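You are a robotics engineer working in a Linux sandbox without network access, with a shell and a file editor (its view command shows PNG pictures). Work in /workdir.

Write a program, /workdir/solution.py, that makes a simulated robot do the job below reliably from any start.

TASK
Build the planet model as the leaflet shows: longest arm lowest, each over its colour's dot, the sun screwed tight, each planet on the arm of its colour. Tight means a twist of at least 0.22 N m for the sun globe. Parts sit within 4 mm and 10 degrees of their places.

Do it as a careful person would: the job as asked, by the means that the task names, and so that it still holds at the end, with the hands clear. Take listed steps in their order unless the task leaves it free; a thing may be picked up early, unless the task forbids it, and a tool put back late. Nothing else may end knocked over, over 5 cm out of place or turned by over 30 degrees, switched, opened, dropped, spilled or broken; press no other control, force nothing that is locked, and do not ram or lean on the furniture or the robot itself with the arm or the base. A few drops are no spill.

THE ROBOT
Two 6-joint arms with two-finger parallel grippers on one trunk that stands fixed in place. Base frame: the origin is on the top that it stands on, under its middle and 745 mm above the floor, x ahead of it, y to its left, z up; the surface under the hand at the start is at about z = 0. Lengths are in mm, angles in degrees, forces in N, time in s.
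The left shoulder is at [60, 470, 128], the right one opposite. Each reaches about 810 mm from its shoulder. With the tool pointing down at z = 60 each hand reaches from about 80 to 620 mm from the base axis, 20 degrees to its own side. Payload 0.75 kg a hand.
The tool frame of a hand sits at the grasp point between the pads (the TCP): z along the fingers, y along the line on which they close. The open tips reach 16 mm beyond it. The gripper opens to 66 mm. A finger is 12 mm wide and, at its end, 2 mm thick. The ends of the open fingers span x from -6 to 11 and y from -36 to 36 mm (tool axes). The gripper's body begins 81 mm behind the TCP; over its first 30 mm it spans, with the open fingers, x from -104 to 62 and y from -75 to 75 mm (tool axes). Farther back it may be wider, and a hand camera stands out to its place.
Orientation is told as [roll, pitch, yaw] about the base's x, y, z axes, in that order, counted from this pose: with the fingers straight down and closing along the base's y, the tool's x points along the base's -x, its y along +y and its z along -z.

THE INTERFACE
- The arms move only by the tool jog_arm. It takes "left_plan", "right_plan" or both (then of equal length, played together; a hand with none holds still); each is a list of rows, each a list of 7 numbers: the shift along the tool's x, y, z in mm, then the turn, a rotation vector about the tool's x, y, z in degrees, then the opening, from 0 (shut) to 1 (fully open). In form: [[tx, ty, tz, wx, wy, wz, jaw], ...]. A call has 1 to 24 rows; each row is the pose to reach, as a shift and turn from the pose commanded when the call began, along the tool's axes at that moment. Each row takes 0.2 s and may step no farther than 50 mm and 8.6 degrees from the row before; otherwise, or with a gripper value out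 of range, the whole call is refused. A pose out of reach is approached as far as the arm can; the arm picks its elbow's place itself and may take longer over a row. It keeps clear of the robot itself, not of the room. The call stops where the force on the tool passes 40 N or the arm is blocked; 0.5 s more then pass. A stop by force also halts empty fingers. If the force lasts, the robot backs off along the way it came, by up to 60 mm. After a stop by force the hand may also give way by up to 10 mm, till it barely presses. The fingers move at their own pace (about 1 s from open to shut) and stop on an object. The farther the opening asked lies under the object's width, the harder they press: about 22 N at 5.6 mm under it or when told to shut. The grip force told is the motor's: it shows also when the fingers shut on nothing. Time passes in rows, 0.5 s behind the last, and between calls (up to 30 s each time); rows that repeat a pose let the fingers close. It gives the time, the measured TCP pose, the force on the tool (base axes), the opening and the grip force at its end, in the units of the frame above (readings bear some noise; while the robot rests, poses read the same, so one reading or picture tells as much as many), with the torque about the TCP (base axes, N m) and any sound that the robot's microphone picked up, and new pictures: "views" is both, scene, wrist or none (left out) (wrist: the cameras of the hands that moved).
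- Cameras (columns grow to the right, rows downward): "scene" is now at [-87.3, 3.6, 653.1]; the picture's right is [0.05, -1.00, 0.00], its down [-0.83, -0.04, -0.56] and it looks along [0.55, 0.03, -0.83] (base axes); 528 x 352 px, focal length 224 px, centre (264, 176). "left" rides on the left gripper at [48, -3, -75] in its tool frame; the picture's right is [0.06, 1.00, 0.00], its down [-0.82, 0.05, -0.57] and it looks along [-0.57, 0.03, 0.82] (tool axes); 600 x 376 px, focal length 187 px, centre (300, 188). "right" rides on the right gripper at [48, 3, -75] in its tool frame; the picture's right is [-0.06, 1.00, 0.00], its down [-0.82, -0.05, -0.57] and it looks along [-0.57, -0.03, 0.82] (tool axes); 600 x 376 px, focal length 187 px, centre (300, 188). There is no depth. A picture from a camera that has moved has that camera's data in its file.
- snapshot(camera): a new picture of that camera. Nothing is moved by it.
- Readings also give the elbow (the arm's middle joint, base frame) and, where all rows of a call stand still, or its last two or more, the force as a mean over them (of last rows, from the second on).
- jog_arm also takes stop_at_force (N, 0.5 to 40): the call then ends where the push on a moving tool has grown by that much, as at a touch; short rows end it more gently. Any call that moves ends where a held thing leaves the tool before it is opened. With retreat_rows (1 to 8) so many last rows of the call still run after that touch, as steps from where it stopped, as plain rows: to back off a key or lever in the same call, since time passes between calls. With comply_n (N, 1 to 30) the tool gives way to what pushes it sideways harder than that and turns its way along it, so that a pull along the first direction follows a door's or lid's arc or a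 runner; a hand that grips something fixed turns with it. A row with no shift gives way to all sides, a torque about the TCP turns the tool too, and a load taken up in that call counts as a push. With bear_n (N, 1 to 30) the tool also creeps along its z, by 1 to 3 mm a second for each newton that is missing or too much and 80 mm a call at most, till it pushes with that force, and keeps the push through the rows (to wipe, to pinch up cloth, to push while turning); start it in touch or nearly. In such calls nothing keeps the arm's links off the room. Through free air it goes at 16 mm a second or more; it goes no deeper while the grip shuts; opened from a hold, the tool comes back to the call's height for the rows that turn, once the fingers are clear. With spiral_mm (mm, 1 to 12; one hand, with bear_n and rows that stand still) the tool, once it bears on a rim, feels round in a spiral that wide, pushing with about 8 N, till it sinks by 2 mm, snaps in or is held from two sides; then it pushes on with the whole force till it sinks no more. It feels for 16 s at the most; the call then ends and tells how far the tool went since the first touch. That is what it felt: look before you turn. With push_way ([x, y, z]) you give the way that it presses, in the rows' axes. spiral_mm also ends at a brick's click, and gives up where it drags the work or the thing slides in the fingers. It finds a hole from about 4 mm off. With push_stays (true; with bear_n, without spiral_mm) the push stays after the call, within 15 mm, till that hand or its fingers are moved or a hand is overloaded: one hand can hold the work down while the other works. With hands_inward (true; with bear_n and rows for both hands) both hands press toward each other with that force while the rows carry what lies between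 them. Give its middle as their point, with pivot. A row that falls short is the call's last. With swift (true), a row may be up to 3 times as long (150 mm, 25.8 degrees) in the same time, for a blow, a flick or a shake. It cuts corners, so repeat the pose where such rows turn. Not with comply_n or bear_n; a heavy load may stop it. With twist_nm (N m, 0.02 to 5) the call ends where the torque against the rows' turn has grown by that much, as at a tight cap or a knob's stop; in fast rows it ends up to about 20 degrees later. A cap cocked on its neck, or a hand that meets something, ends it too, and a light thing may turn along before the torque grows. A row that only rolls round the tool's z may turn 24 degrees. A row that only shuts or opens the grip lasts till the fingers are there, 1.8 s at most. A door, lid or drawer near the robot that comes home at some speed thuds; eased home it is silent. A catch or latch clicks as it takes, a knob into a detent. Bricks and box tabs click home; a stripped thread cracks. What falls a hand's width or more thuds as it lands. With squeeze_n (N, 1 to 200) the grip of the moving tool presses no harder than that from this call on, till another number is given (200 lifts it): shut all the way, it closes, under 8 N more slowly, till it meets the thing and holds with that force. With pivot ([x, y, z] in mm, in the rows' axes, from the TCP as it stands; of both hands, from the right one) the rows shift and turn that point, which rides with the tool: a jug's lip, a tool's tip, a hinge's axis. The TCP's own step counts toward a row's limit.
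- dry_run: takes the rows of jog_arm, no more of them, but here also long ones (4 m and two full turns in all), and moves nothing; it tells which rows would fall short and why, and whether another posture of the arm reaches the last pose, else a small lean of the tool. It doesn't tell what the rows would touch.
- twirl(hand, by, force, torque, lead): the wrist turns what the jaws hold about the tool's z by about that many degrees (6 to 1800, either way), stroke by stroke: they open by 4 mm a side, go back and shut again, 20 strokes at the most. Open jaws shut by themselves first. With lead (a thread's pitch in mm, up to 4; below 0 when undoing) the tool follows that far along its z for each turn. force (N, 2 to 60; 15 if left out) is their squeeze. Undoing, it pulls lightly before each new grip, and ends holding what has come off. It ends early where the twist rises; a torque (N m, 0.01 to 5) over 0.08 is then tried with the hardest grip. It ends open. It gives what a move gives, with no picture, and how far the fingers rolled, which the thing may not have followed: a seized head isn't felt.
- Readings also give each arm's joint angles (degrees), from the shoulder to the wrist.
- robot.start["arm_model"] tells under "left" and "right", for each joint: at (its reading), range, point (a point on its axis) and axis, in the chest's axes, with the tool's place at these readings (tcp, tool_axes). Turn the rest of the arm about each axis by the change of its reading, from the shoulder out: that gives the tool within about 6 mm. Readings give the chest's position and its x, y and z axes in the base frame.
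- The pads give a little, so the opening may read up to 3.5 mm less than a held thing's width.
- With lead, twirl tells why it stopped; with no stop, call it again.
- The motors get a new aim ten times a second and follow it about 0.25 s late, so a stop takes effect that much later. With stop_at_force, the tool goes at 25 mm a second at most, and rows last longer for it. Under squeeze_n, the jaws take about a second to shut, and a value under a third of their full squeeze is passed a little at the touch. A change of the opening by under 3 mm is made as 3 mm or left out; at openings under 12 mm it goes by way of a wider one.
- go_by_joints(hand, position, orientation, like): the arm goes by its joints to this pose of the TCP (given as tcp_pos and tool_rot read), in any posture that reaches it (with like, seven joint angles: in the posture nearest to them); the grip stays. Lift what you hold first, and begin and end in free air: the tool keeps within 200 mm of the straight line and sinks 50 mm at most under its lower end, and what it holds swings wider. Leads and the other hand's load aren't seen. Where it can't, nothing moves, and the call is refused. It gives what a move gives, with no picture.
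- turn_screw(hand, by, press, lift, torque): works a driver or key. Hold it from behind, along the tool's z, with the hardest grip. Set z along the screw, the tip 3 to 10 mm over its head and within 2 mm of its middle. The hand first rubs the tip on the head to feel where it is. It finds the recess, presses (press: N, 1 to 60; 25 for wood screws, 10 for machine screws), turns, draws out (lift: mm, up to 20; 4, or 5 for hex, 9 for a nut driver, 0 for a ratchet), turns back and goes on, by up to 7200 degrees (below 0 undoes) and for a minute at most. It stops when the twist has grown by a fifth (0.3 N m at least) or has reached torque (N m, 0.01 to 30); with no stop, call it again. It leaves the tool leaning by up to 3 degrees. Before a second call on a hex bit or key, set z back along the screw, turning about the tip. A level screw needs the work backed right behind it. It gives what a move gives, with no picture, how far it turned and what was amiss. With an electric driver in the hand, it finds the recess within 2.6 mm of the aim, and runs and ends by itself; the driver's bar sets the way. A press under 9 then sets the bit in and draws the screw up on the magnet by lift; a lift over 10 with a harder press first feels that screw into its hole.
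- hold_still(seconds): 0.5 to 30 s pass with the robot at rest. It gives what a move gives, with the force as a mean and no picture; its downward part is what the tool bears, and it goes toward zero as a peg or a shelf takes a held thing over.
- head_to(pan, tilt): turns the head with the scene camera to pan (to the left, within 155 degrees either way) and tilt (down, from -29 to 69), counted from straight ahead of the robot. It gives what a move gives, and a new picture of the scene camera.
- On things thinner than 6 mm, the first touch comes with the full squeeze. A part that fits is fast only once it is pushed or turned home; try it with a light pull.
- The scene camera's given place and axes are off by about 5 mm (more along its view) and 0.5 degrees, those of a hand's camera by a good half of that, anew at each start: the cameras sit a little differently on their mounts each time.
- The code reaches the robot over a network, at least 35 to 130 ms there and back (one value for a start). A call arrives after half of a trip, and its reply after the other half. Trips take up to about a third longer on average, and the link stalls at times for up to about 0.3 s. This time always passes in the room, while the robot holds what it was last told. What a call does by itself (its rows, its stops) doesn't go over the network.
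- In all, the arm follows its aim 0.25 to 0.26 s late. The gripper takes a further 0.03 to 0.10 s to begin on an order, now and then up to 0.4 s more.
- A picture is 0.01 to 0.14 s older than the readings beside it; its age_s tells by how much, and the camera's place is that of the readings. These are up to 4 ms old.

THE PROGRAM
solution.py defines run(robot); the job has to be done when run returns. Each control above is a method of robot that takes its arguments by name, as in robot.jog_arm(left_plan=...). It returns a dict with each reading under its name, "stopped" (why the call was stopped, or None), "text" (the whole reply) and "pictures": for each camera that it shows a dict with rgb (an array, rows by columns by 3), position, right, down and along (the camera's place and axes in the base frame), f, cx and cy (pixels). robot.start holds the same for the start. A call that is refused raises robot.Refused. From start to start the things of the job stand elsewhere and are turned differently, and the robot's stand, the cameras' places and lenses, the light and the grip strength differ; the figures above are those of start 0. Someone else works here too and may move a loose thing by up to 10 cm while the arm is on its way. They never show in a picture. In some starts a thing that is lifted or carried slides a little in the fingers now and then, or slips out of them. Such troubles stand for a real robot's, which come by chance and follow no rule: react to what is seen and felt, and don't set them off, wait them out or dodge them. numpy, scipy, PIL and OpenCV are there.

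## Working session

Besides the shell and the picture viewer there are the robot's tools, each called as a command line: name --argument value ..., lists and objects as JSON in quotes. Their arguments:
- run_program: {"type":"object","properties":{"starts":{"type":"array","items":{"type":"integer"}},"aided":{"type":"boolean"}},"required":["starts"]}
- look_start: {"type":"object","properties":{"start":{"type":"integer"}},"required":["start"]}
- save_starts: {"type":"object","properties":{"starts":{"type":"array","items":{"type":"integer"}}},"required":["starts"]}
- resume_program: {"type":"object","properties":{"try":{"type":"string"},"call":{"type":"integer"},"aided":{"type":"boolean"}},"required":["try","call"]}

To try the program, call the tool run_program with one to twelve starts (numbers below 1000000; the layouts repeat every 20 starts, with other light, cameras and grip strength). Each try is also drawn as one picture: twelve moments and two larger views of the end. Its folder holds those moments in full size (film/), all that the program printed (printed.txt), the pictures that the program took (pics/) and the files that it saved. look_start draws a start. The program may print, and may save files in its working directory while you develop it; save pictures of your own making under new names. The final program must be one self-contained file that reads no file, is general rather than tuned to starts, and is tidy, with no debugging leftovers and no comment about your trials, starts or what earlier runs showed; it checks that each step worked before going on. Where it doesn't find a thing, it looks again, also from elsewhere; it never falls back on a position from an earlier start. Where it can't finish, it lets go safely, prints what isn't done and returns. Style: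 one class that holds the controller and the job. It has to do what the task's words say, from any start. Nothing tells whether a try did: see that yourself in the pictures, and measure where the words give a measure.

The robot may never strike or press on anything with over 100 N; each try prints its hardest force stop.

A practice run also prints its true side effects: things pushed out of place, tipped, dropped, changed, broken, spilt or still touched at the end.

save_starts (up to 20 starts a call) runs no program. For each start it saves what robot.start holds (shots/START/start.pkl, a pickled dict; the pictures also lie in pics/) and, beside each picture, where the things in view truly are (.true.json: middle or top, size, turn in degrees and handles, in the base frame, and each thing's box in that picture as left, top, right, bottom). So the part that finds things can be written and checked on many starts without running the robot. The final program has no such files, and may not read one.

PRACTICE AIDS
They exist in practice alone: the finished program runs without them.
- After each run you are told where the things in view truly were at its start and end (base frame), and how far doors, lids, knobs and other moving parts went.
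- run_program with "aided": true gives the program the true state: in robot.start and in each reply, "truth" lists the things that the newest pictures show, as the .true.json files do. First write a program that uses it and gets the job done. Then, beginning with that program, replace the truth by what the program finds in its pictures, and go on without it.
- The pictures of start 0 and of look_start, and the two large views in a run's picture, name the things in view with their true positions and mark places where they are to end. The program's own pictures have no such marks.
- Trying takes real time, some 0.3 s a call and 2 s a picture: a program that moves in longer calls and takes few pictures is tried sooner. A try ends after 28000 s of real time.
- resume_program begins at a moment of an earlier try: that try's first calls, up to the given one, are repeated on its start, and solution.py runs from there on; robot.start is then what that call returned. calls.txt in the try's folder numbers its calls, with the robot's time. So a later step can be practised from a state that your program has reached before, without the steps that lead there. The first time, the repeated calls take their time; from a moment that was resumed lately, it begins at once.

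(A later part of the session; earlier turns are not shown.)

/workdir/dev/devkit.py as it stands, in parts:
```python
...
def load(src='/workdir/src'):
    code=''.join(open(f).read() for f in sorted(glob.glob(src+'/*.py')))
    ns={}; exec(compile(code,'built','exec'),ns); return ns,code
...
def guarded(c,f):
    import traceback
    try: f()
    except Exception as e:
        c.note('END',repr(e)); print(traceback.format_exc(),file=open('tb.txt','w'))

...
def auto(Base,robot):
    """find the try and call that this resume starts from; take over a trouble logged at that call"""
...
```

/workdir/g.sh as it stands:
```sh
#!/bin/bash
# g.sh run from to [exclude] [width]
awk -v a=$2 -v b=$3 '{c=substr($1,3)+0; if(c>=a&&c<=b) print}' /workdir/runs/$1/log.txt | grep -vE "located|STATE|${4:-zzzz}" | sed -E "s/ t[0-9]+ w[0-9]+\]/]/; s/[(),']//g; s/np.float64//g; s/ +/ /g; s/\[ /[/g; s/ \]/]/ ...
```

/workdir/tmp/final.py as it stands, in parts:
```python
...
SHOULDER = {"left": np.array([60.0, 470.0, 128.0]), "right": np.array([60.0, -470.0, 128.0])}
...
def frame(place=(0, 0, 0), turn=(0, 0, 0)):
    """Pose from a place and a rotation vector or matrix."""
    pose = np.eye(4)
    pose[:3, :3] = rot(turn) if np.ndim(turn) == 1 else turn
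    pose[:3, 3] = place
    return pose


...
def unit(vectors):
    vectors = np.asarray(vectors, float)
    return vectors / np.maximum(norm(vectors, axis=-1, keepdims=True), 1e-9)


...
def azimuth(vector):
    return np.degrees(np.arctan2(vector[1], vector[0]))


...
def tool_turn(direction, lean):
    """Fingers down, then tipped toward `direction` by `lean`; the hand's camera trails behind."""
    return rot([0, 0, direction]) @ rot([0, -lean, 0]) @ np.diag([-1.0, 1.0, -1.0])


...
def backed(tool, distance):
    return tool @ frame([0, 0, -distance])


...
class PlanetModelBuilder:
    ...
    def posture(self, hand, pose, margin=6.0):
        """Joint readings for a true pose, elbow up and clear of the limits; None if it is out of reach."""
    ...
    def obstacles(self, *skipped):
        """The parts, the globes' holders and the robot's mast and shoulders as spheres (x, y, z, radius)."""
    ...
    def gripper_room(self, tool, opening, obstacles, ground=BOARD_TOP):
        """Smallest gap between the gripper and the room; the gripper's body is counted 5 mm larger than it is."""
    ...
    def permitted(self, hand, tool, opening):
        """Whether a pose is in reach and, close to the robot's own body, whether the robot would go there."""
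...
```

View /workdir/runs/047_start67/film.png

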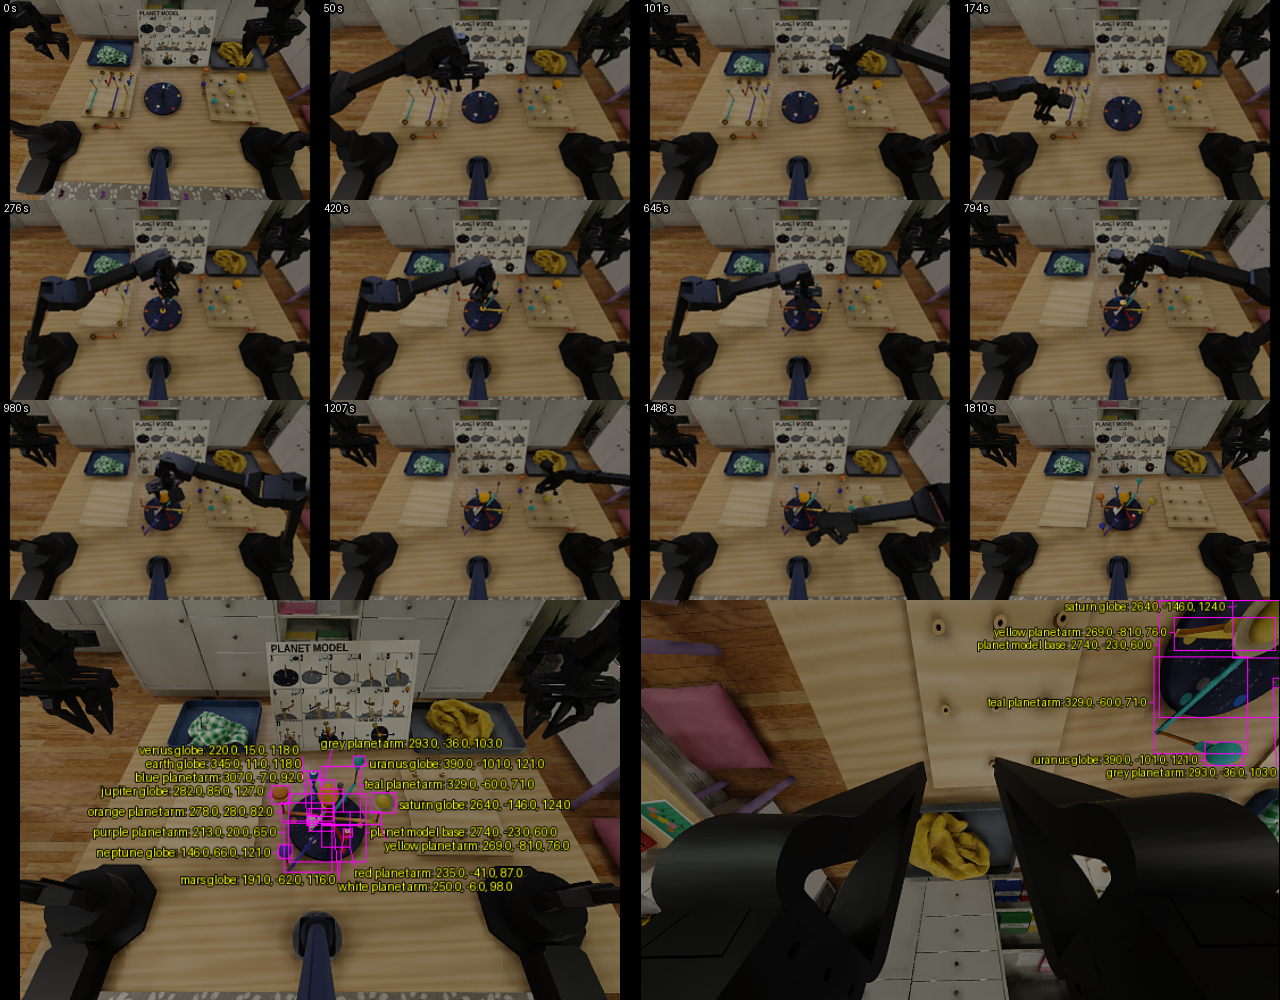

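```bash
cd /workdir; for d in runs/0[34]*; do awk -v d=$d '/dry_run/{n++; if(!s)s=$1; t=$2; next} {if(n>25) print d,s,n,t; n=0; s=0}' $d/calls.txt; done; sed -n '764,777p;1047,1058p;1536,1560p' runs/047_start67/calls.txt | tr '\n' ';'; echo; ./g.sh 046_start167 700 950 "foot|socket|at grip" 130 | grep "globe red"; ls runs/047_start67/pics | sort -n | awk -F_ '$1>765 && $1<1565' | grep png | tr '\n' ' '; cat tmp/sol_one.py; cat tmp/d5.py
```

```text
runs/031_start0 97 38 251.5
runs/031_start1 120 42 309.8
runs/031_start13 104 34 255.1
runs/031_start19 104 43 261.2
runs/031_start4 70 28 212.5
runs/031_start4 132 38 284.6
runs/031_start5 66 29 206.8
runs/031_start5 244 29 472.0
runs/031_start6 112 39 277.5
runs/032_start19 104 43 261.2
runs/033_start4 70 28 212.5
runs/033_start4 132 38 284.6
runs/035_start1 102 42 265.8
runs/035_start2 102 27 256.6
runs/035_start2 139 27 284.2
runs/035_start2 176 27 311.5
runs/035_start2 213 27 339.0
runs/035_start2 250 27 366.7
runs/035_start2 287 27 394.0
runs/035_start2 324 33 422.6
runs/035_start2 367 27 450.4
runs/035_start2 404 27 478.2
runs/035_start2 441 27 505.6
runs/035_start2 478 27 533.5
runs/035_start7 88 69 235.9
runs/035_start7 810 132 1273.4
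runs/035_start7 951 133 1301.4
runs/035_start7 1093 128 1328.5
runs/035_start7 1230 133 1356.0
runs/035_start7 1372 130 1383.4
runs/035_start7 1511 131 1410.3
runs/035_start7 1651 130 1437.5
runs/035_start7 1790 139 1465.0
runs/035_start7 1938 133 1492.2
runs/035_start7 2080 140 1519.5
runs/035_start7 2229 144 1547.5
runs/035_start7 2606 131 1867.8
runs/035_start7 2746 128 1895.1
runs/035_start7 2883 142 1923.3
runs/035_start7 3034 130 1951.0
runs/035_start7 3173 131 1978.5
runs/035_start7 3313 129 2006.3
runs/035_start7 3451 107 2032.0
runs/036_start22 899 54 1587.8
runs/039_start27 732 77 1309.7
runs/044_start42 984 56 1649.1
runs/044_start47 742 85 1360.4
runs/045_start57 805 26 1309.8
runs/046_start162 928 56 1543.9
runs/046_start167 641 198 1200.0
runs/046_start178 131 26 275.2
runs/047_start62 829 56 1434.7
runs/047_start67 776 272 1329.4
runs/047_start67 1058 272 1381.8
runs/047_start67 1339 199 1423.5
764 1276.0 s snapshot;765 1277.7 s jog_arm;766 1278.9 s jog_arm;767 1281.5 s jog_arm;768 1281.6 s snapshot;769 1283.1 s jog_arm;770 1283.2 s dry_run;771 1286.9 s jog_arm;772 1290.3 s jog_arm;773 1290.4 s dry_run;774 1293.9 s jog_arm;775 1297.1 s jog_arm;776 1297.8 s dry_run;777 1297.9 s dry_run;1047 1329.4 s dry_run;1048 1332.5 s jog_arm;1049 1333.3 s go_by_joints;1050 1334.1 s go_by_joints;1051 1335.1 s jog_arm;1052 1335.2 s dry_run;1053 1338.9 s jog_arm;1054 1342.3 s jog_arm;1055 1342.4 s dry_run;1056 1346.1 s jog_arm;1057 1349.6 s jog_arm;1058 1350.3 s dry_run;1536 1423.4 s dry_run;1537 1423.5 s dry_run;1538 1426.7 s jog_arm;1539 1429.7 s jog_arm;1540 1429.9 s snapshot;1541 1431.3 s jog_arm;1542 1433.2 s jog_arm;1543 1434.0 s jog_arm;1544 1434.8 s jog_arm;1545 1435.6 s jog_arm;1546 1437.7 s jog_arm;1547 1438.5 s jog_arm;1548 1439.7 s jog_arm;1549 1440.5 s jog_arm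;1550 1441.9 s jog_arm;1551 1444.2 s jog_arm;1552 1445.4 s jog_arm;1553 1445.5 s snapshot;1554 1449.6 s jog_arm;1555 1453.4 s jog_arm;1556 1455.8 s jog_arm;1557 1457.4 s jog_arm;1558 1459.0 s jog_arm;1559 1460.2 s jog_arm;1560 1461.4 s jog_arm;
[c840 v154] pick globe red [181.02 -441.12 22.43] [181.73 -440.66 22.35] [181.47 -440.82 21.25] 0.84 0.0
[c847 v154] gripped globe red 16.0 17.8 32.8
[c850 v155] held globe red [0.73 0. 10.68] [0.51 0.01 -0.86] -162.94 0.72 16.0 1
[c852 v156] held globe red [0.73 0. 10.68] [0.51 0.01 -0.86] -162.94 0.77 16.0 2
[c855 v156] put down globe red [186.71 -192.94 9.68] 65.73
[c866 v159] pick globe red [190.03 -195.08 8.47] [189.83 -194.86 8.97] [189.94 -194.96 8.33] 0.76 66.35
[c873 v159] gripped globe red 16.2 17.8 33.0
[c876 v160] held globe red [1.49 -0.14 10.43] [-0.66 0.01 -0.75] -75.26 0.39 16.2 0
[c880 v161] held globe red [1.54 -0.26 10.46] [-0.66 0.01 -0.75] -75.14 0.55 16.2 0
[c883 v162] held globe red [1.55 -0.27 10.46] [-0.66 0.01 -0.75] -75.03 0.56 16.2 0
[c894 v164] mounted globe red [-0.26 -0.05 0.16] 0.6
768_right.png 770_right.png 775_right.png 797_right.png 800_right.png 812_right.png 815_right.png 824_right.png 828_right.png 832_right.png 835_right.png 1115_right.png 1118_right.png 1396_right.png 1399_right.png import sys; sys.path.insert(0,'/workdir/dev')
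import devkit; ns,_=devkit.load(); globals().update(ns)
def run(robot):
    c=devkit.auto(PlanetModelBuilder,robot)
    devkit.guarded(c,lambda:c.install(next(p for p in PARTS if not c.done(p))))
import sys; sys.path.insert(0,'/workdir/dev')
from lib import *
def edges(c,v,part,P):
    g,b=[np.zeros((0,2))],[np.zeros((0,2))]
    for m,p,nn in c.outline(v,solids_of(part),P):
        px=c.project(v,apply(P,p)); off,sure,sh=c.find_edges(v,m,px,nn,1.2); k=(sure>.3)&(abs(off)<1); g.append(px[k]); b.append(px[sh&~k])
    return np.vstack(g),np.vstack(b)
def state(run,call,after=True):
    S=sorted((int(f.split('_')[-1][:-4]),f) for f in glob.glob(f'/workdir/runs/{run}/state_*'))
    return ctl(next(f for n,f in S if n>=call) if after else [f for n,f in S if n<=call][-1])
if __name__=='__main__':
    run='035_start8'; c=state(run,290); part=('arm','blue'); P=c.loose[part]; ims=[]
    for n in (74,79,80):
        v=loadv(run,n); e=edges(c,v,part,P); print(len(e[0]),len(e[1])); ims.append(show(v,e,sc=4))
    tile(ims,'tmp/m1.png',3)
```

```bash
cd /workdir; ls runs/046_start167/state_6*; cat > solution.py <<'E'
import sys; sys.path.insert(0,'/workdir/dev')
import devkit; ns,_=devkit.load(); globals().update(ns)
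def run(robot):
    c=devkit.auto(PlanetModelBuilder,robot)
    def f():
        part=('globe','red'); hand='right'; out=open('map.txt','w'); obs=c.obstacles(part)
        print(c.errors[hand],file=out)
        for shift in (0,12,25):
            P=np.array([181,-441,21.5]); d=unit((P-SHOULDER[hand])*[1,1,0]); P=P-d*shift
            print('shift',shift,'distance',norm((P-SHOULDER[hand])[:2]),file=out)
            for lean in range(-60,61,6):
                row=''
                for way in range(-180,180,15):
                    tool=frame(P,tool_turn(azimuth(d)+way,lean))@frame([-2,0,5-16])
                    if c.gripper_room(tool,28,obs,-1)<1.5: row+='r'
                    elif c.posture(hand,tool) is None: row+='.' if c.posture(hand,tool,2.) is None else ','
                    elif c.posture(hand,backed(tool,45)) is None: row+=':'
                    else: row+='#' if c.permitted(hand,tool,28) else 'b'
                print(f'{lean:4d}',row,file=out,flush=True)
    devkit.guarded(c,f)
E
```

```text
runs/046_start167/state_606.pkl
runs/046_start167/state_620.pkl
runs/046_start167/state_633.pkl
```

resume_program --try "046_start167" --call 640 --aided true

```text
start 167: the program ran to its end; ended at 1229 s after 469 calls; force stops 0; side effects: none; picture: runs/048_start167/film.png
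truly, at the start (base frame, mm): planet model base middle [311.0, -6.0, 60.0], turned 158.0 degrees; purple planet arm middle [284.0, 248.0, 55.0], turned -2.0 degrees; neptune globe middle [403.0, -232.0, 19.0], turned 145.0 degrees; teal planet arm middle [280.0, 364.0, 50.0], turned -2.0 degrees; uranus globe middle [286.0, -271.0, 28.0], turned -104.0 degrees; yellow planet arm middle [267.0, 191.0, 44.0], turned -2.0 degrees; saturn globe middle [340.0, -365.0, 33.0], turned -180.0 degrees; orange planet arm middle [139.0, 260.0, 31.0], turned -93.0 degrees; jupiter globe middle [488.0, -253.0, 34.0], turned 20.0 degrees; red planet arm middle [429.0, 301.0, 33.0], turned 178.0 degrees; mars globe middle [178.0, -441.0, 15.0], turned -28.0 degrees; blue planet arm middle [431.0, 185.0, 28.0], turned 178.0 degrees; earth globe middle [399.0, -324.0, 25.0], turned -83.0 degrees; white planet arm middle [443.0, 359.0, 22.0], turned 178.0 degrees; venus globe middle [265.0, -331.0, 25.0], turned -98.0 degrees; grey planet arm middle [446.0, 243.0, 17.0], turned 178.0 degrees
truly, at the end (base frame, mm): planet model base middle [271.0, -21.0, 60.0], turned 146.0 degrees; purple planet arm middle [210.0, 22.0, 65.0], turned 145.0 degrees; neptune globe middle [403.0, -232.0, 19.0], turned 145.0 degrees; teal planet arm middle [327.0, -58.0, 71.0], turned -34.0 degrees; uranus globe middle [286.0, -271.0, 28.0], turned -104.0 degrees; yellow planet arm middle [267.0, -80.0, 76.0], turned -94.0 degrees; saturn globe middle [340.0, -365.0, 33.0], turned 180.0 degrees; orange planet arm middle [274.0, 30.0, 82.0], turned 87.0 degrees; jupiter globe middle [488.0, -253.0, 34.0], turned 20.0 degrees; red planet arm middle [233.0, -40.0, 87.0], turned -154.0 degrees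; mars globe middle [178.0, -441.0, 15.0], turned -28.0 degrees; blue planet arm middle [304.0, -5.0, 92.0], turned 26.0 degrees; earth globe middle [342.0, 14.0, 118.0], turned -14.0 degrees; white planet arm middle [247.0, -4.0, 98.0], turned 145.0 degrees; venus globe middle [217.0, 16.0, 118.0], turned -82.0 degrees; grey planet arm middle [290.0, -34.0, 103.0], turned -34.0 degrees
(np.float64(0.2912746634814587), '046_start167', 640)
```

```bash
cd /workdir; cp solution.py tmp/sol_map.py; cp tmp/final_046.py solution.py; d=$(ls -d runs/048*); cat $d/map.txt; cat $d/tb.txt 2>/dev/null; grep dry_run $d/texts.txt | sed -n '1~40p' | cut -c1-190 | head -14
```

```text
[-0.02 -0.1  -0.52  0.89  1.95 -3.35  6.97 -1.14 -1.75  0.21  0.34  1.23  0.13 -0.23  0.11]
shift 0 distance 124.42668524074729
 -60 rrrrrrrrrrrrrrrrrrrrrrrr
 -54 rrrrrrrrrrrrrrrrrrrrrrrr
 -48 rrrrrrrrrrrrrrrrrrrrrrrr
 -42 rrrrrbbbbbbrrrrbbbbbrrrr
 -36 rrrrrbbbbbbbrrrbbbbbrrrr
 -30 rrrrrbbbbbbb#bbbbbbbrrrr
 -24 rrrrrbbbbbbb#bbbbbbbrrrr
 -18 rrrrrbbbbbbb#bbbbbbbrrrr
 -12 rrr.rbbbbbbbbbbbbbbbr.rr
  -6 rrrbbbbbbbbbbbbbbbbbbbrr
   0 rrbbbbbbbbbbbbbbbbbbbbbr
   6 .,bbbbbbbbbb:bbbbbbbbbbb
  12 ..bbbbbbr.......rbbbbbbb
  18 ..bbbbbbrr.rrr.rrbbbbbbb
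  24 ..,bbbbbrrrrrrrrrbbbbbb,
  30 ..,bbbbbrrrrrrrrrbbbbbb,
  36 ...,bbbbrrrrrrrrrbbbbbb,
  42 ...,bbbbrrrrrrrrrbbbbbb,
  48 ....,bbbrrrrrrrrrbbbbb,,
  54 ..rr,,,brrrrrrrrrbbbbb,.
  60 rrrrrrrrrrrrrrrrrrrrrrrr
shift 12 distance 112.42668524074729
 -60 rrrrrrrrrrrrrrrrrrrrrrrr
 -54 rrrrrrrrrrrrrrrrrrrrrrrr
 -48 rrrrrrrrrrrrrrrrrrrrrrrr
 -42 rrrrrrbbbbbbrrbbbbbrrrrr
 -36 rrrrrrbbbbbbbbbbbbbrrrrr
 -30 rrrrrrbbbbbbbbbbbbbrrrrr
 -24 rrrrrrbbbbbbbbbbbbbrrrrr
 -18 rrrrrrrbbbbbbbbbbbrrrrrr
 -12 rrrrrrrbbbbbbbbbbbrrrrrr
  -6 rrr.rrrrbbbbbbbbbrrrr.rr
   0 rrrbrrrrbbbbbbbbbrrrrbrr
   6 rrbbbrrrr..rrr..rrrrbbbr
  12 ..bbbbrrrr.rrr.rrrrbbbbb
  18 ..bbbbrrrrrrrrrrrrrbbbbb
  24 ..,bbbbrrrrrrrrrrrbbbbb,
  30 ...bbrrrrrrrrrrrrrrrbbb,
  36 ...,brrrrrrrrrrrrrrrbbb,
  42 ...,,rrrrrrrrrrrrrrrbbb,
  48 ....,rrrrrrrrrrrrrrrbb,.
  54 ..rrrrrrrrrrrrrrrrrrrb,.
  60 rrrrrrrrrrrrrrrrrrrrrrrr
shift 25 distance 99.42668524074729
 -60 rrrrrrrrrrrrrrrrrrrrrrrr
 -54 rrrrrrrrrrrrrrrrrrrrrrrr
 -48 rrrrrrrrrrrrrrrrrrrrrrrr
 -42 rrrrrrbbbbbbrrbbbbbrrrrr
 -36 rrrrrrbbbbbbbbbbbbbrrrrr
 -30 rrrrrrrbbbbbbbbbbbrrrrrr
 -24 rrrrrrrbbbbbbbbbbbrrrrrr
 -18 rrrrrrrbbbbbbbbbbbrrrrrr
 -12 rrrrrrrrbbbbbbbbbrrrrrrr
  -6 rrrrrrrrbbbbbbbbbrrrrrrr
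   0 rrr.rrrrrbbrrrbbrrrrr.rr
   6 rrbbrrrrrrrrrrrrrrrrrbbr
  12 ..bbbrrrrrrrrrrrrrrrbbbb
  18 ..,bbrrrrrrrrrrrrrrrbbbb
  24 ..,bbbrrrrrrrrrrrrrbbbb,
  30 ..rrrrrrrrrrrrrrrrrrrrr,
  36 ..rrrrrrrrrrrrrrrrrrrrr,
  42 ..rrrrrrrrrrrrrrrrrrrrr,
  48 .rrrrrrrrrrrrrrrrrrrrrrr
  54 .rrrrrrrrrrrrrrrrrrrrrrr
  60 rrrrrrrrrrrrrrrrrrrrrrrr
641 dry_run right hand would fall short: row 9, 10, 11, 12 (row 9: the arm would meet the robot's body; short by 75.0 mm and 2.0 degrees; no clear posture reaches the last pose from here)
681 dry_run right hand would fall short: row 9, 10, 11, 12 (row 9: the arm would meet the robot's body; short by 69.0 mm and 2.0 degrees; no clear posture reaches the last pose from here)
721 dry_run right hand would fall short: row 9, 10, 11, 12 (row 9: the arm would meet the robot's body; short by 64.0 mm and 1.0 degrees; no clear posture reaches the last pose from here)
761 dry_run right hand would fall short: row 9, 10, 11, 12 (row 9: the arm would meet the robot's body; short by 65.0 mm and 1.0 degrees; no clear posture reaches the last pose from here)
801 dry_run right hand would fall short: row 9, 10, 11, 12 (row 9: the arm would meet the robot's body; short by 66.0 mm and 1.0 degrees; no clear posture reaches the last pose from here)
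841 dry_run right hand would fall short: row 9, 10, 11, 12 (row 9: the arm would meet the robot's body; short by 72.0 mm and 2.0 degrees; no clear posture reaches the last pose from here)
881 dry_run right hand would fall short: row 9, 10, 11, 12 (row 9: the arm would meet the robot's body; short by 70.0 mm and 2.0 degrees; no clear posture reaches the last pose from here)
921 dry_run right hand would fall short: row 9, 10, 11, 12 (row 9: the arm would meet the robot's body; short by 65.0 mm and 1.0 degrees; no clear posture reaches the last pose from here)
961 dry_run right hand would fall short: row 9, 10, 11, 12 (row 9: the arm would meet the robot's body; short by 65.0 mm and 1.0 degrees; no clear posture reaches the last pose from here)
1001 dry_run right hand would fall short: row 9, 10, 11, 12 (row 9: the arm would meet the robot's body; short by 75.0 mm and 2.0 degrees; no clear posture reaches the last pose from here)
1041 dry_run right hand would fall short: row 9, 10, 11, 12 (row 9: the arm would meet the robot's body; short by 82.0 mm and 1.0 degrees; no clear posture reaches the last pose from here)
1081 dry_run right hand would fall short: row 9, 10, 11, 12 (row 9: the arm would meet the robot's body; short by 67.0 mm and 1.0 degrees; no clear posture reaches the last pose from here)
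```

```bash
cd /workdir && ls && cmp solution.py tmp/final_046.py && echo same && wc -l src/*.py && cat src/40_plan.py
```

```text
data
dev
g.sh
lg.sh
mont.py
pics
runs
shots
solution.py
src
start0
tmp
same
   270 src/00_head.py
   286 src/10_motion.py
   233 src/20_camera.py
   353 src/30_parts.py
   313 src/40_plan.py
   307 src/50_job.py
    68 src/60_mount.py
   170 src/70_globes.py
   166 src/80_main.py
  2166 total
    # ------------------------------------------------------------------ room to move

    def carries(self, part):
        return any(part == held for held, _ in self.held.values())

    def obstacles(self, *skipped):
        """The parts, the globes' holders and the robot's mast and shoulders as spheres (x, y, z, radius)."""
        poses = {**self.loose, **{part: self.base @ pose for part, pose in self.mounted.items()}, BASE: self.base}
        spheres = [placed(part, pose) for part, pose in poses.items() if not self.carries(part) and part not in skipped]
        holders = apply(self.boards["globe"], HOLDERS) if "globe" in self.boards else []
        spheres += [[x, y, z, 7.5] for x, y, _ in holders for z in (11, 16)]
        spheres += [[0, 0, z, 55] for z in range(0, 600, 40)]
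        spheres += [[x, y, z, 40] for x, y, _ in SHOULDER.values() for z in (40, 90)]
        return np.vstack(spheres)

    def off_board(self, points):
        """How far points lie beside the nearest board; below 0 over it."""
        distance = np.full(points.shape[:-1], np.inf)
        for board in self.boards.values():
            beyond = abs(apply(inv(board), points)[..., :2]) - BOARD
            distance = np.minimum(distance, norm(np.maximum(beyond, 0), axis=-1) + np.minimum(beyond.max(-1), 0))
        return distance

    def floor(self, points, level):
        """Height of the ground: a given level, a board, the disc, the robot's foot plates or the leaning leaflet."""
        plates = np.hypot(points[:, 0] - SHOULDER["left"][0], abs(points[:, 1]) - SHOULDER["left"][1]) < 98
        disc = self.on_disc(points) & (not self.carries(BASE))
        steps = np.select([disc, plates, self.off_board(points) < 2.5], [DISC_TOP, 12.0, BOARD_TOP - 2], level)
        return np.maximum.reduce([np.full(len(points), level), steps, np.minimum(1.5 * (points[:, 0] - 526), 270)])

    @staticmethod
    def gripper_boxes(opening):
        boxes = GRIPPER.copy()
        boxes[:5, :, 1] += opening / 2
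        return boxes

    def gripper_corners(self, tool, opening):
        """Corners of the fingers and of the gripper's body."""
        half = self.gripper_boxes(opening)[:, list(np.ndindex(2, 2, 2)), [0, 1, 2]]
        corners = apply(tool, np.stack([half, half * [1, -1, 1]], 1))
        return corners[:5].reshape(-1, 3), corners[5:].reshape(-1, 3)

    def gripper_room(self, tool, opening, obstacles, ground=BOARD_TOP):
        """Smallest gap between the gripper and the room; the gripper's body is counted 5 mm larger than it is."""
        boxes, (fingers, body) = self.gripper_boxes(opening), self.gripper_corners(tool, opening)
        local = (obstacles[:, None, :3] - tool[:3, 3]) @ tool[:3, :3]
        local[..., 1] = abs(local[..., 1])
        gaps = norm(np.maximum(np.maximum(boxes[:, 0] - local, local - boxes[:, 1]), 0), axis=2) - obstacles[:, 3:]
        return min(gaps[:, :5].min(), gaps[:, 5:].min() - 5, (body[:, 2] - self.floor(body, BOARD_TOP + 5)).min() - 5,
                   (fingers[:, 2] - self.floor(fingers, ground)).min())

    @staticmethod
    def gap(spheres, obstacles):
        return (norm(spheres[:, None, :3] - obstacles[:, :3], axis=2) - spheres[:, 3:] - obstacles[:, 3]).min()

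    def room(self, hand, tool, obstacles):
        """Smallest gap between a hand, with what it carries, and the room."""
        room = self.gripper_room(tool, self.opening(hand), obstacles, HOLDER_TOP)
        if hand not in self.held:
            return room
        spheres = placed(self.held[hand][0], tool @ self.held[hand][1])
        body = np.array([[*SHOULDER[hand][:2], z, 75] for z in range(40, 400, 50)])
        heights = spheres[:, 2] - spheres[:, 3] - self.floor(spheres[:, :3], HOLDER_TOP)
        return min(room, self.gap(spheres, np.vstack([obstacles, body])), heights.min())

    def permitted(self, hand, tool, opening):
        """Whether a pose is in reach and, close to the robot's own body, whether the robot would go there."""
        angles = self.posture(hand, tool)
        if angles is None or min(norm(tool[:2, 3] - SHOULDER[hand][:2]), norm(tool[:2, 3])) > NEAR_BODY:
            return angles is not None
        start, end = self.exit_from(hand, self.command[hand], 250), self.exit_from(hand, angles, 190)
        low, high = self.dead_band(hand, angles) + [[-0.3], [0.3]]
        leads = [low, high, np.where(np.arange(6) == 1, low, high), np.where(np.arange(6) == 2, high, low)]
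        way = start[1:] + list(np.linspace(start[-1], end[-1], 6)[1:]) + [end[1]] + [angles + lead for lead in leads]
        origin = inv(self.forward(hand, self.command[hand]))
        plan, turn = [], np.zeros(3)
        for step in (origin @ self.forward(hand, each) for each in way):
            ways_round = np.array([rotvec(step), rotvec(step) - 360 * unit(rotvec(step))])
            turn = ways_round[norm(ways_round - turn, axis=1).argmin()]
            plan.append([*map(float, step[:3, 3]), *map(float, turn), opening / 66])
        short = re.search(r"fall short: row ([^(]*)", self.robot.dry_run(**{hand + "_plan": plan})["text"])
        return short is None or max(map(int, re.findall(r"\d+", short[1]))) < len(plan) - len(leads)

    @staticmethod
    def strain(hand, tool):
        """A cost for poses at which the arm is nearly straight, where it is least exact."""
        return 0.2 * max(0.0, norm(wrist_of(hand, tool)) - 530)

    @staticmethod
    def roll_of(hand, tool):
        """Roughly how far the wrist is rolled from its middle."""
        return abs(wrap(azimuth(-tool[:3, 0] + tool[:3, 2] * tool[2, 0]) - azimuth(tool[:3, 3] - SHOULDER[hand])))

    # ------------------------------------------------------------------ planning grips

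    @staticmethod
    def ground_under(part, pose):
        return DISC_TOP if part == BASE else float(np.clip(lowest(part, pose), -3, DISC_TOP))

    @staticmethod
    def in_holder(part, pose):
        return part[0] == "globe" and abs(pose[2, 3] - GLOBES[part[1]] - HOLDER_TOP) < 3.5 and tilt(pose) < 20

    def grips(self, part, pose):
        """Ways to take a part: (cost, tool pose, width of what is gripped, whether it can be mounted from there)."""
        if part == BASE:
            return self.base_grips(pose)
        return (self.arm_grips if part[0] == "arm" else self.globe_grips)(part[1], pose)

    def base_grips(self, pose):
        """The base is taken by the free part of its post or by the sun."""
        top = DISC_TOP + HUB_HEIGHT * sum(other[0] == "arm" for other in self.mounted)
        height, width = ((self.mounted[SUN][2, 3] - 9, 2 * GLOBES["sun"]) if SUN in self.mounted
                         else (max(top + 2.5, 70), 12 if top < 95 else 8))
        for way, lean in product(range(30, 360, 60), (0, -15, 15, 30, 45)):
            yield 0.1 * abs(lean), backed(pose @ frame(UP * height, tool_turn(way, lean)), 16), width, True

    @staticmethod
    def arm_grips(colour, pose):
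        """An arm is mounted from a grip on its hub; by its cup it can only be laid down elsewhere."""
        reach, height = ARMS[colour]
        for way, lean in product((-30, 30, -150, 150), (0, -10, 10, -20, 20)):
            tips = pose @ frame(UP * ((5.0 if colour == "purple" else 2.8) + abs(lean) / 12), tool_turn(way, lean))
            yield 0.3 * abs(lean) + 0.04 * abs(way), backed(tips, 16), HUB_FLATS, True
        for way, lean, inset in product(range(-150, 181, 30), range(-90, 91, 15), (11.5, 14)):
            tool = pose @ frame([reach, 0, height - 7], tool_turn(way, lean)) @ frame([-PAD_MIDDLE, 0, -inset])
            yield 0.05 * abs(lean) + 0.02 * abs(abs(way) - 90) + 3 * inset, tool, 2 * CUP_RADIUS, False

    def globe_grips(self, colour, pose):
        """A globe is taken across its middle; the ringed one, if there is room for it, by its ring's edge."""
        radius, start = GLOBES[colour], azimuth(pose[:3, 2]) if tilt(pose) > 1 else 0
        ring, beyond = RING_RADIUS * (colour == "yellow"), min(0.45 * radius + 1, 9)
        for way, lean in product(range(0, 360, 15), range(-36, 49, 6)):
            tool = frame(pose[:3, 3], tool_turn(start + way, lean)) @ frame([-PAD_MIDDLE, 0, beyond - 16])
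            axis, leaning = pose[:3, 2] @ tool[:3, :3], 10 * (1 + tool[2, 2])
            width = 2 * max(radius, ring * norm(axis[::2]))
            if ring and abs(axis[1]) > 0.15:
                yield 50 - 25 * abs(axis[1]) + leaning, tool, width, False
            elif abs(axis[1]) < 0.75:
                direct = self.foot_shows(colour, axis, 2.0)
                cost = 0.25 * abs(slant_of(axis) - 0.55 * least_slant(colour) - 16) if direct else leaning
                yield cost + 20 * abs(axis[1]), tool, width, direct

    @staticmethod
    def foot_shows(colour, axis, margin=0.0):
        """Whether the hand's camera has a good view of a held globe's foot, for its axis in the tool's frame."""
        least, most = least_slant(colour) - 4 + 2 * margin, 58 - 4 * margin
        return abs(axis[1]) < 0.35 - 0.04 * margin and least < slant_of(axis) < most

    def picks(self, hand, part, direct):
        """Grips that the hand can take now, the best first: (tool pose, width, opening).

        With `direct`, only those from which the part can be mounted.
        """
        pose = self.base if part == BASE else self.loose[part]
        obstacles, ground, options = self.obstacles(part), self.ground_under(part, pose), []
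        own = placed(part, pose)
        for cost, tool, width, mountable in self.grips(part, pose):
            if (direct and not mountable) or tool[2, 2] > -0.6:
                continue
            cost += 0.02 * self.roll_of(hand, tool) + self.strain(hand, tool) + sum(
                12 for other, failed in self.failed_grips if other == part and norm(rotvec(inv(failed) @ tool)) < 25)
            openings = []
            for spare in (16, 10, 6):
                opening = min(width + spare, 66)
                if (self.gripper_room(tool, opening, own, -50) > -0.5
                        and self.gripper_room(tool, opening, obstacles, ground - 1) > 1.5):
                    room = min(self.gripper_room(backed(tool, back), opening, obstacles, -50) for back in (0, 22, 45))
                    openings += [(cost + 0.4 * (16 - spare) + max(0, 10 - room), opening)] * int(room > 1.5)
                    if room > 10:
                        break
            if openings:
                options.append((*min(openings), tool, width))
        for _, opening, tool, width in sorted(options, key=lambda option: option[0]):
            if self.posture(hand, backed(tool, 45)) is not None and self.permitted(hand, tool, opening):
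                yield tool, width, opening

    def seat_of(self, part):
        """Where a part belongs, in the base's frame."""
        kind, colour = part
        if kind == "arm":
            return frame(UP * (DISC_TOP + HUB_HEIGHT * list(ARMS).index(colour)), [0, 0, DOTS[colour][0]])
        if part == SUN:
            return frame(UP * (DISC_TOP + HUB_HEIGHT * len(ARMS) + NECK_LENGTH + GLOBES["sun"]))
        (reach, height), arm = ARMS[colour], ("arm", colour)
        return frame(apply(self.mounted.get(arm, self.seat_of(arm)), [reach, 0, height]) + UP * GLOBES[colour])

    def in_seat(self, part, pose):
        """Whether a part at this pose is in its place; the sun may still stand high on its thread."""
        offset = inv(self.base @ self.seat_of(part)) @ pose
        turn = norm(rotvec(offset)) if part[0] == "arm" else tilt(offset)
        return norm(offset[:2, 3]) < 5 and -4 < offset[2, 3] < (12 if part == SUN else 4) and turn < 8

    def mounting(self, hand, part, grip, width):
        """The best pose of a part in its seat, for a part that is held like this; None if there is none."""
        seat, obstacles, options = self.base @ self.seat_of(part), self.obstacles(part), []
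        rise = POST_TOP + 12 - seat[2, 3] if part[0] == "arm" else 32
        for yaw in [0] if part[0] == "arm" else range(0, 360, 10):
            pose = seat @ frame(turn=[0, 0, yaw])
            tool = pose @ inv(grip)
            room = min(self.gripper_room(way, min(width + 8, 66), obstacles, DISC_TOP)
                       for way in (tool, backed(tool, 25), raised(tool, rise)))
            if room > 3 or part[0] == "arm":
                cost = 0.04 * self.roll_of(hand, tool) + self.strain(hand, tool) + max(0, 15 - room)
                options.append((cost, pose, tool))
        for _, pose, tool in sorted(options, key=lambda option: option[0]):
            if self.posture(hand, raised(tool, rise), 4.0) is not None and self.permitted(hand, tool, width):
                return pose
        return None

    def lays(self, part, grip, width, useful):
        """Ways to turn a held part for laying it down: (cost, its pose just above the origin).

        If the lay is to be useful, an arm must be upright enough to fall onto its underside.
        """
        options = []
        for lean in range(-55, 66, 5) if part[0] == "arm" else range(-35, 46, 5):
            pose = frame(turn=tool_turn(0, lean) @ grip[:3, :3])
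            pose = raised(pose, 4 - lowest(part, pose))
            fingers, body = self.gripper_corners(pose @ inv(grip), min(width + 12, 66))
            topples = part[0] == "arm" and tilt(pose) > 42 - 0.15 * ARMS[part[1]][1]
            if fingers[:, 2].min() > 2 and body[:, 2].min() > BOARD_TOP + 10 and not (useful and topples):
                cost = 0.5 * min(tilt(pose), 45) if part[0] == "arm" else 0.1 * abs(tilt(pose) - 65)
                options.append((cost + 0.03 * abs(lean), pose))
        return [(cost, frame(turn=[0, 0, way]) @ pose)
                for cost, pose in sorted(options, key=lambda option: option[0])[:14:2] for way in range(0, 360, 20)]

    def free_map(self, obstacles):
        """A function that tells how far points on the table are from other things and from the table's ends."""
        cells = np.moveaxis(np.mgrid[0:600:3, -660:660:3, 0:1], 0, -1)[:, :, 0].astype(float)
        table = (abs(cells[..., 0] - 290) < 230) & ((abs(cells[..., 1]) < 485) | (self.off_board(cells) < 0))
        free = np.uint8(table & ~self.on_disc(cells))
        for x, y, _, radius in obstacles:
            cv2.circle(free, (round((y + 660) / 3), round(x / 3)), round(radius / 3), 0, -1)
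        distances = 3 * cv2.distanceTransform(free, cv2.DIST_L2, 5)
        return lambda at: ndimage.map_coordinates(distances, [at[..., 0] / 3, (at[..., 1] + 660) / 3], order=0)

    def resting(self, hand, part, grip, width, useful=True):
        """A free place to put down a part that is held like this, if `useful` where it can be taken well; or None."""
        obstacles, options = self.obstacles(part), []
        free = self.free_map(obstacles)
        spots = np.mgrid[90:490:16, -560:561:16, 0:1].reshape(3, -1).T.astype(float)
        handy = abs(norm(spots[:, :2] - SHOULDER[hand][:2], axis=1) - 340) < 135
        spots = spots[handy & (abs(self.off_board(spots)) > 30) & (free(spots) > 25)]
        outward, blocks = spots - SHOULDER[hand] * [1, 1, 0], spots[:, :2] // 90 @ [100, 1]
        for cost, pose in self.lays(part, grip, width, useful):
            spheres = placed(part, pose)
            points = spots[:, None] + spheres[:, :3]
            gaps, astride = (free(points) - spheres[:, 3]).min(1), np.ptp(np.sign(self.off_board(points)), axis=1) > 0
            way = azimuth(pose[:3, 0 if part[0] == "arm" else 2])
            costs = (cost + 0.3 * np.maximum(0, 50 - gaps) + 6 * astride
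                     + 0.05 * np.maximum(0, 270 - norm(outward, axis=1))
                     + 0.05 * np.maximum(0, abs(wrap(way - azimuth(outward.T))) - 50))
            order = np.array([index for index in np.argsort(costs) if gaps[index] > 10], int)
            for index in order[np.unique(blocks[order], return_index=True)[1]]:
                turn = tool_turn(azimuth(outward[index]), 0) if part[0] == "arm" else tool_turn(way, -33)
                laid = frame(spots[index]) @ pose
                retake = frame(spots[index] + UP * 20, turn)
                options.append((costs[index] + 0.03 * self.roll_of(hand, laid @ inv(grip)), laid, retake))
        for _, pose, retake in sorted(options, key=lambda option: option[0]):
            tool = pose @ inv(grip)
            needed = [raised(tool, 45)] + [retake, backed(retake, 45)] * useful
            if (all(self.posture(hand, each) is not None for each in needed)
                    and self.gripper_room(tool, min(width + 12, 66), obstacles, 2) > 0
                    and (not useful or self.gripper_room(retake, 66, obstacles, -50) > 5)
                    and self.permitted(hand, tool, width)):
                return pose
        return None

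    def plan_pick(self, hand, part, direct):
        """A grip from which the part can be mounted (direct) or at least be put down in a better way; or None."""
        tried = []
        for tool, width, opening in self.picks(hand, part, direct):
            grip = inv(tool) @ self.loose[part]
            likeness = grip[:3, :3] if part[0] == "arm" else grip[:3, 2]
            if any(abs(likeness - other).max() < 0.02 for other in tried):
                continue
            if (self.mounting if direct else self.resting)(hand, part, grip, width) is not None:
                return tool, width, opening
            tried.append(likeness)
            if len(tried) > 12:
                break
        return None

    def overreach(self, base):
        """By how much each job that is left would exceed the hands' easy reach, with the base at this pose."""
        left, right = (norm(base[:2, 3] - shoulder[:2]) for shoulder in SHOULDER.values())
        arms_left = ("arm", "grey") not in self.mounted
        excess = [210 - base[0, 3], (left - 510) * arms_left, (right - 500) * (not self.tight)]
        for part in set(PLANETS) - set(self.mounted):
            angle, (reach, _) = azimuth(base[:3, 0]) + DOTS[part[1]][0], ARMS[part[1]]
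            cup = base[:3, 3] + heading(angle) * reach
            wrists = cup + heading(angle + np.linspace(-1, 1, 11) * APPROACH.get(part[1], 150)) * 85 + UP * 335
            far, near = norm(wrists - SHOULDER["right"], axis=1) - 555, 170 - norm(wrists[:, :2], axis=1)
            excess.append(max(np.maximum(far, near).min(), 145 - norm(cup[:2])))
        return np.maximum(excess, 0)

    def good_stands(self):
        """Poses for the base at which the hands can work on it, the best first."""
        lying = {part: placed(part, pose) for part, pose in self.loose.items() if not self.carries(part)}
        loose = np.vstack([*lying.values(), [0, 0, 0, 45]])
        globes = np.vstack([spheres for part, spheres in lying.items() if part[0] == "globe"] + [[0, 0, 0, 55]])
        arms = np.array([heading(DOTS[colour][0]) * ARMS[colour][0] * share for colour in ARMS for share in (0.7, 1)])
        options = []
        for x, y, turn in np.mgrid[200:301:10, -40:41:8, -170:181:10].reshape(3, -1).T:
            pose = frame([x, y, 0], [0, 0, azimuth(self.base[:3, 0]) + turn])
            nearest = (norm(loose[:, :2] - [x, y], axis=1) - loose[:, 3]).min()
            rim = min(nearest, self.off_board(pose[:3, 3]) + 4) - DISC_RADIUS
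            beside = (norm(apply(pose, arms)[:, None, :2] - globes[:, :2], axis=2) - globes[:, 3]).min()
            cost = (1.5 * self.overreach(pose).sum() + 0.5 * max(0, 30 - rim) + 20 * max(0, 10 - rim)
                    + 0.4 * max(0, 70 - beside) + max(0, 25 - beside) + 0.01 * abs(turn) * (1 + 3 * len(self.mounted)))
            options.append((cost, pose))
        return [pose for _, pose in sorted(options, key=lambda option: option[0])[:80]]
```

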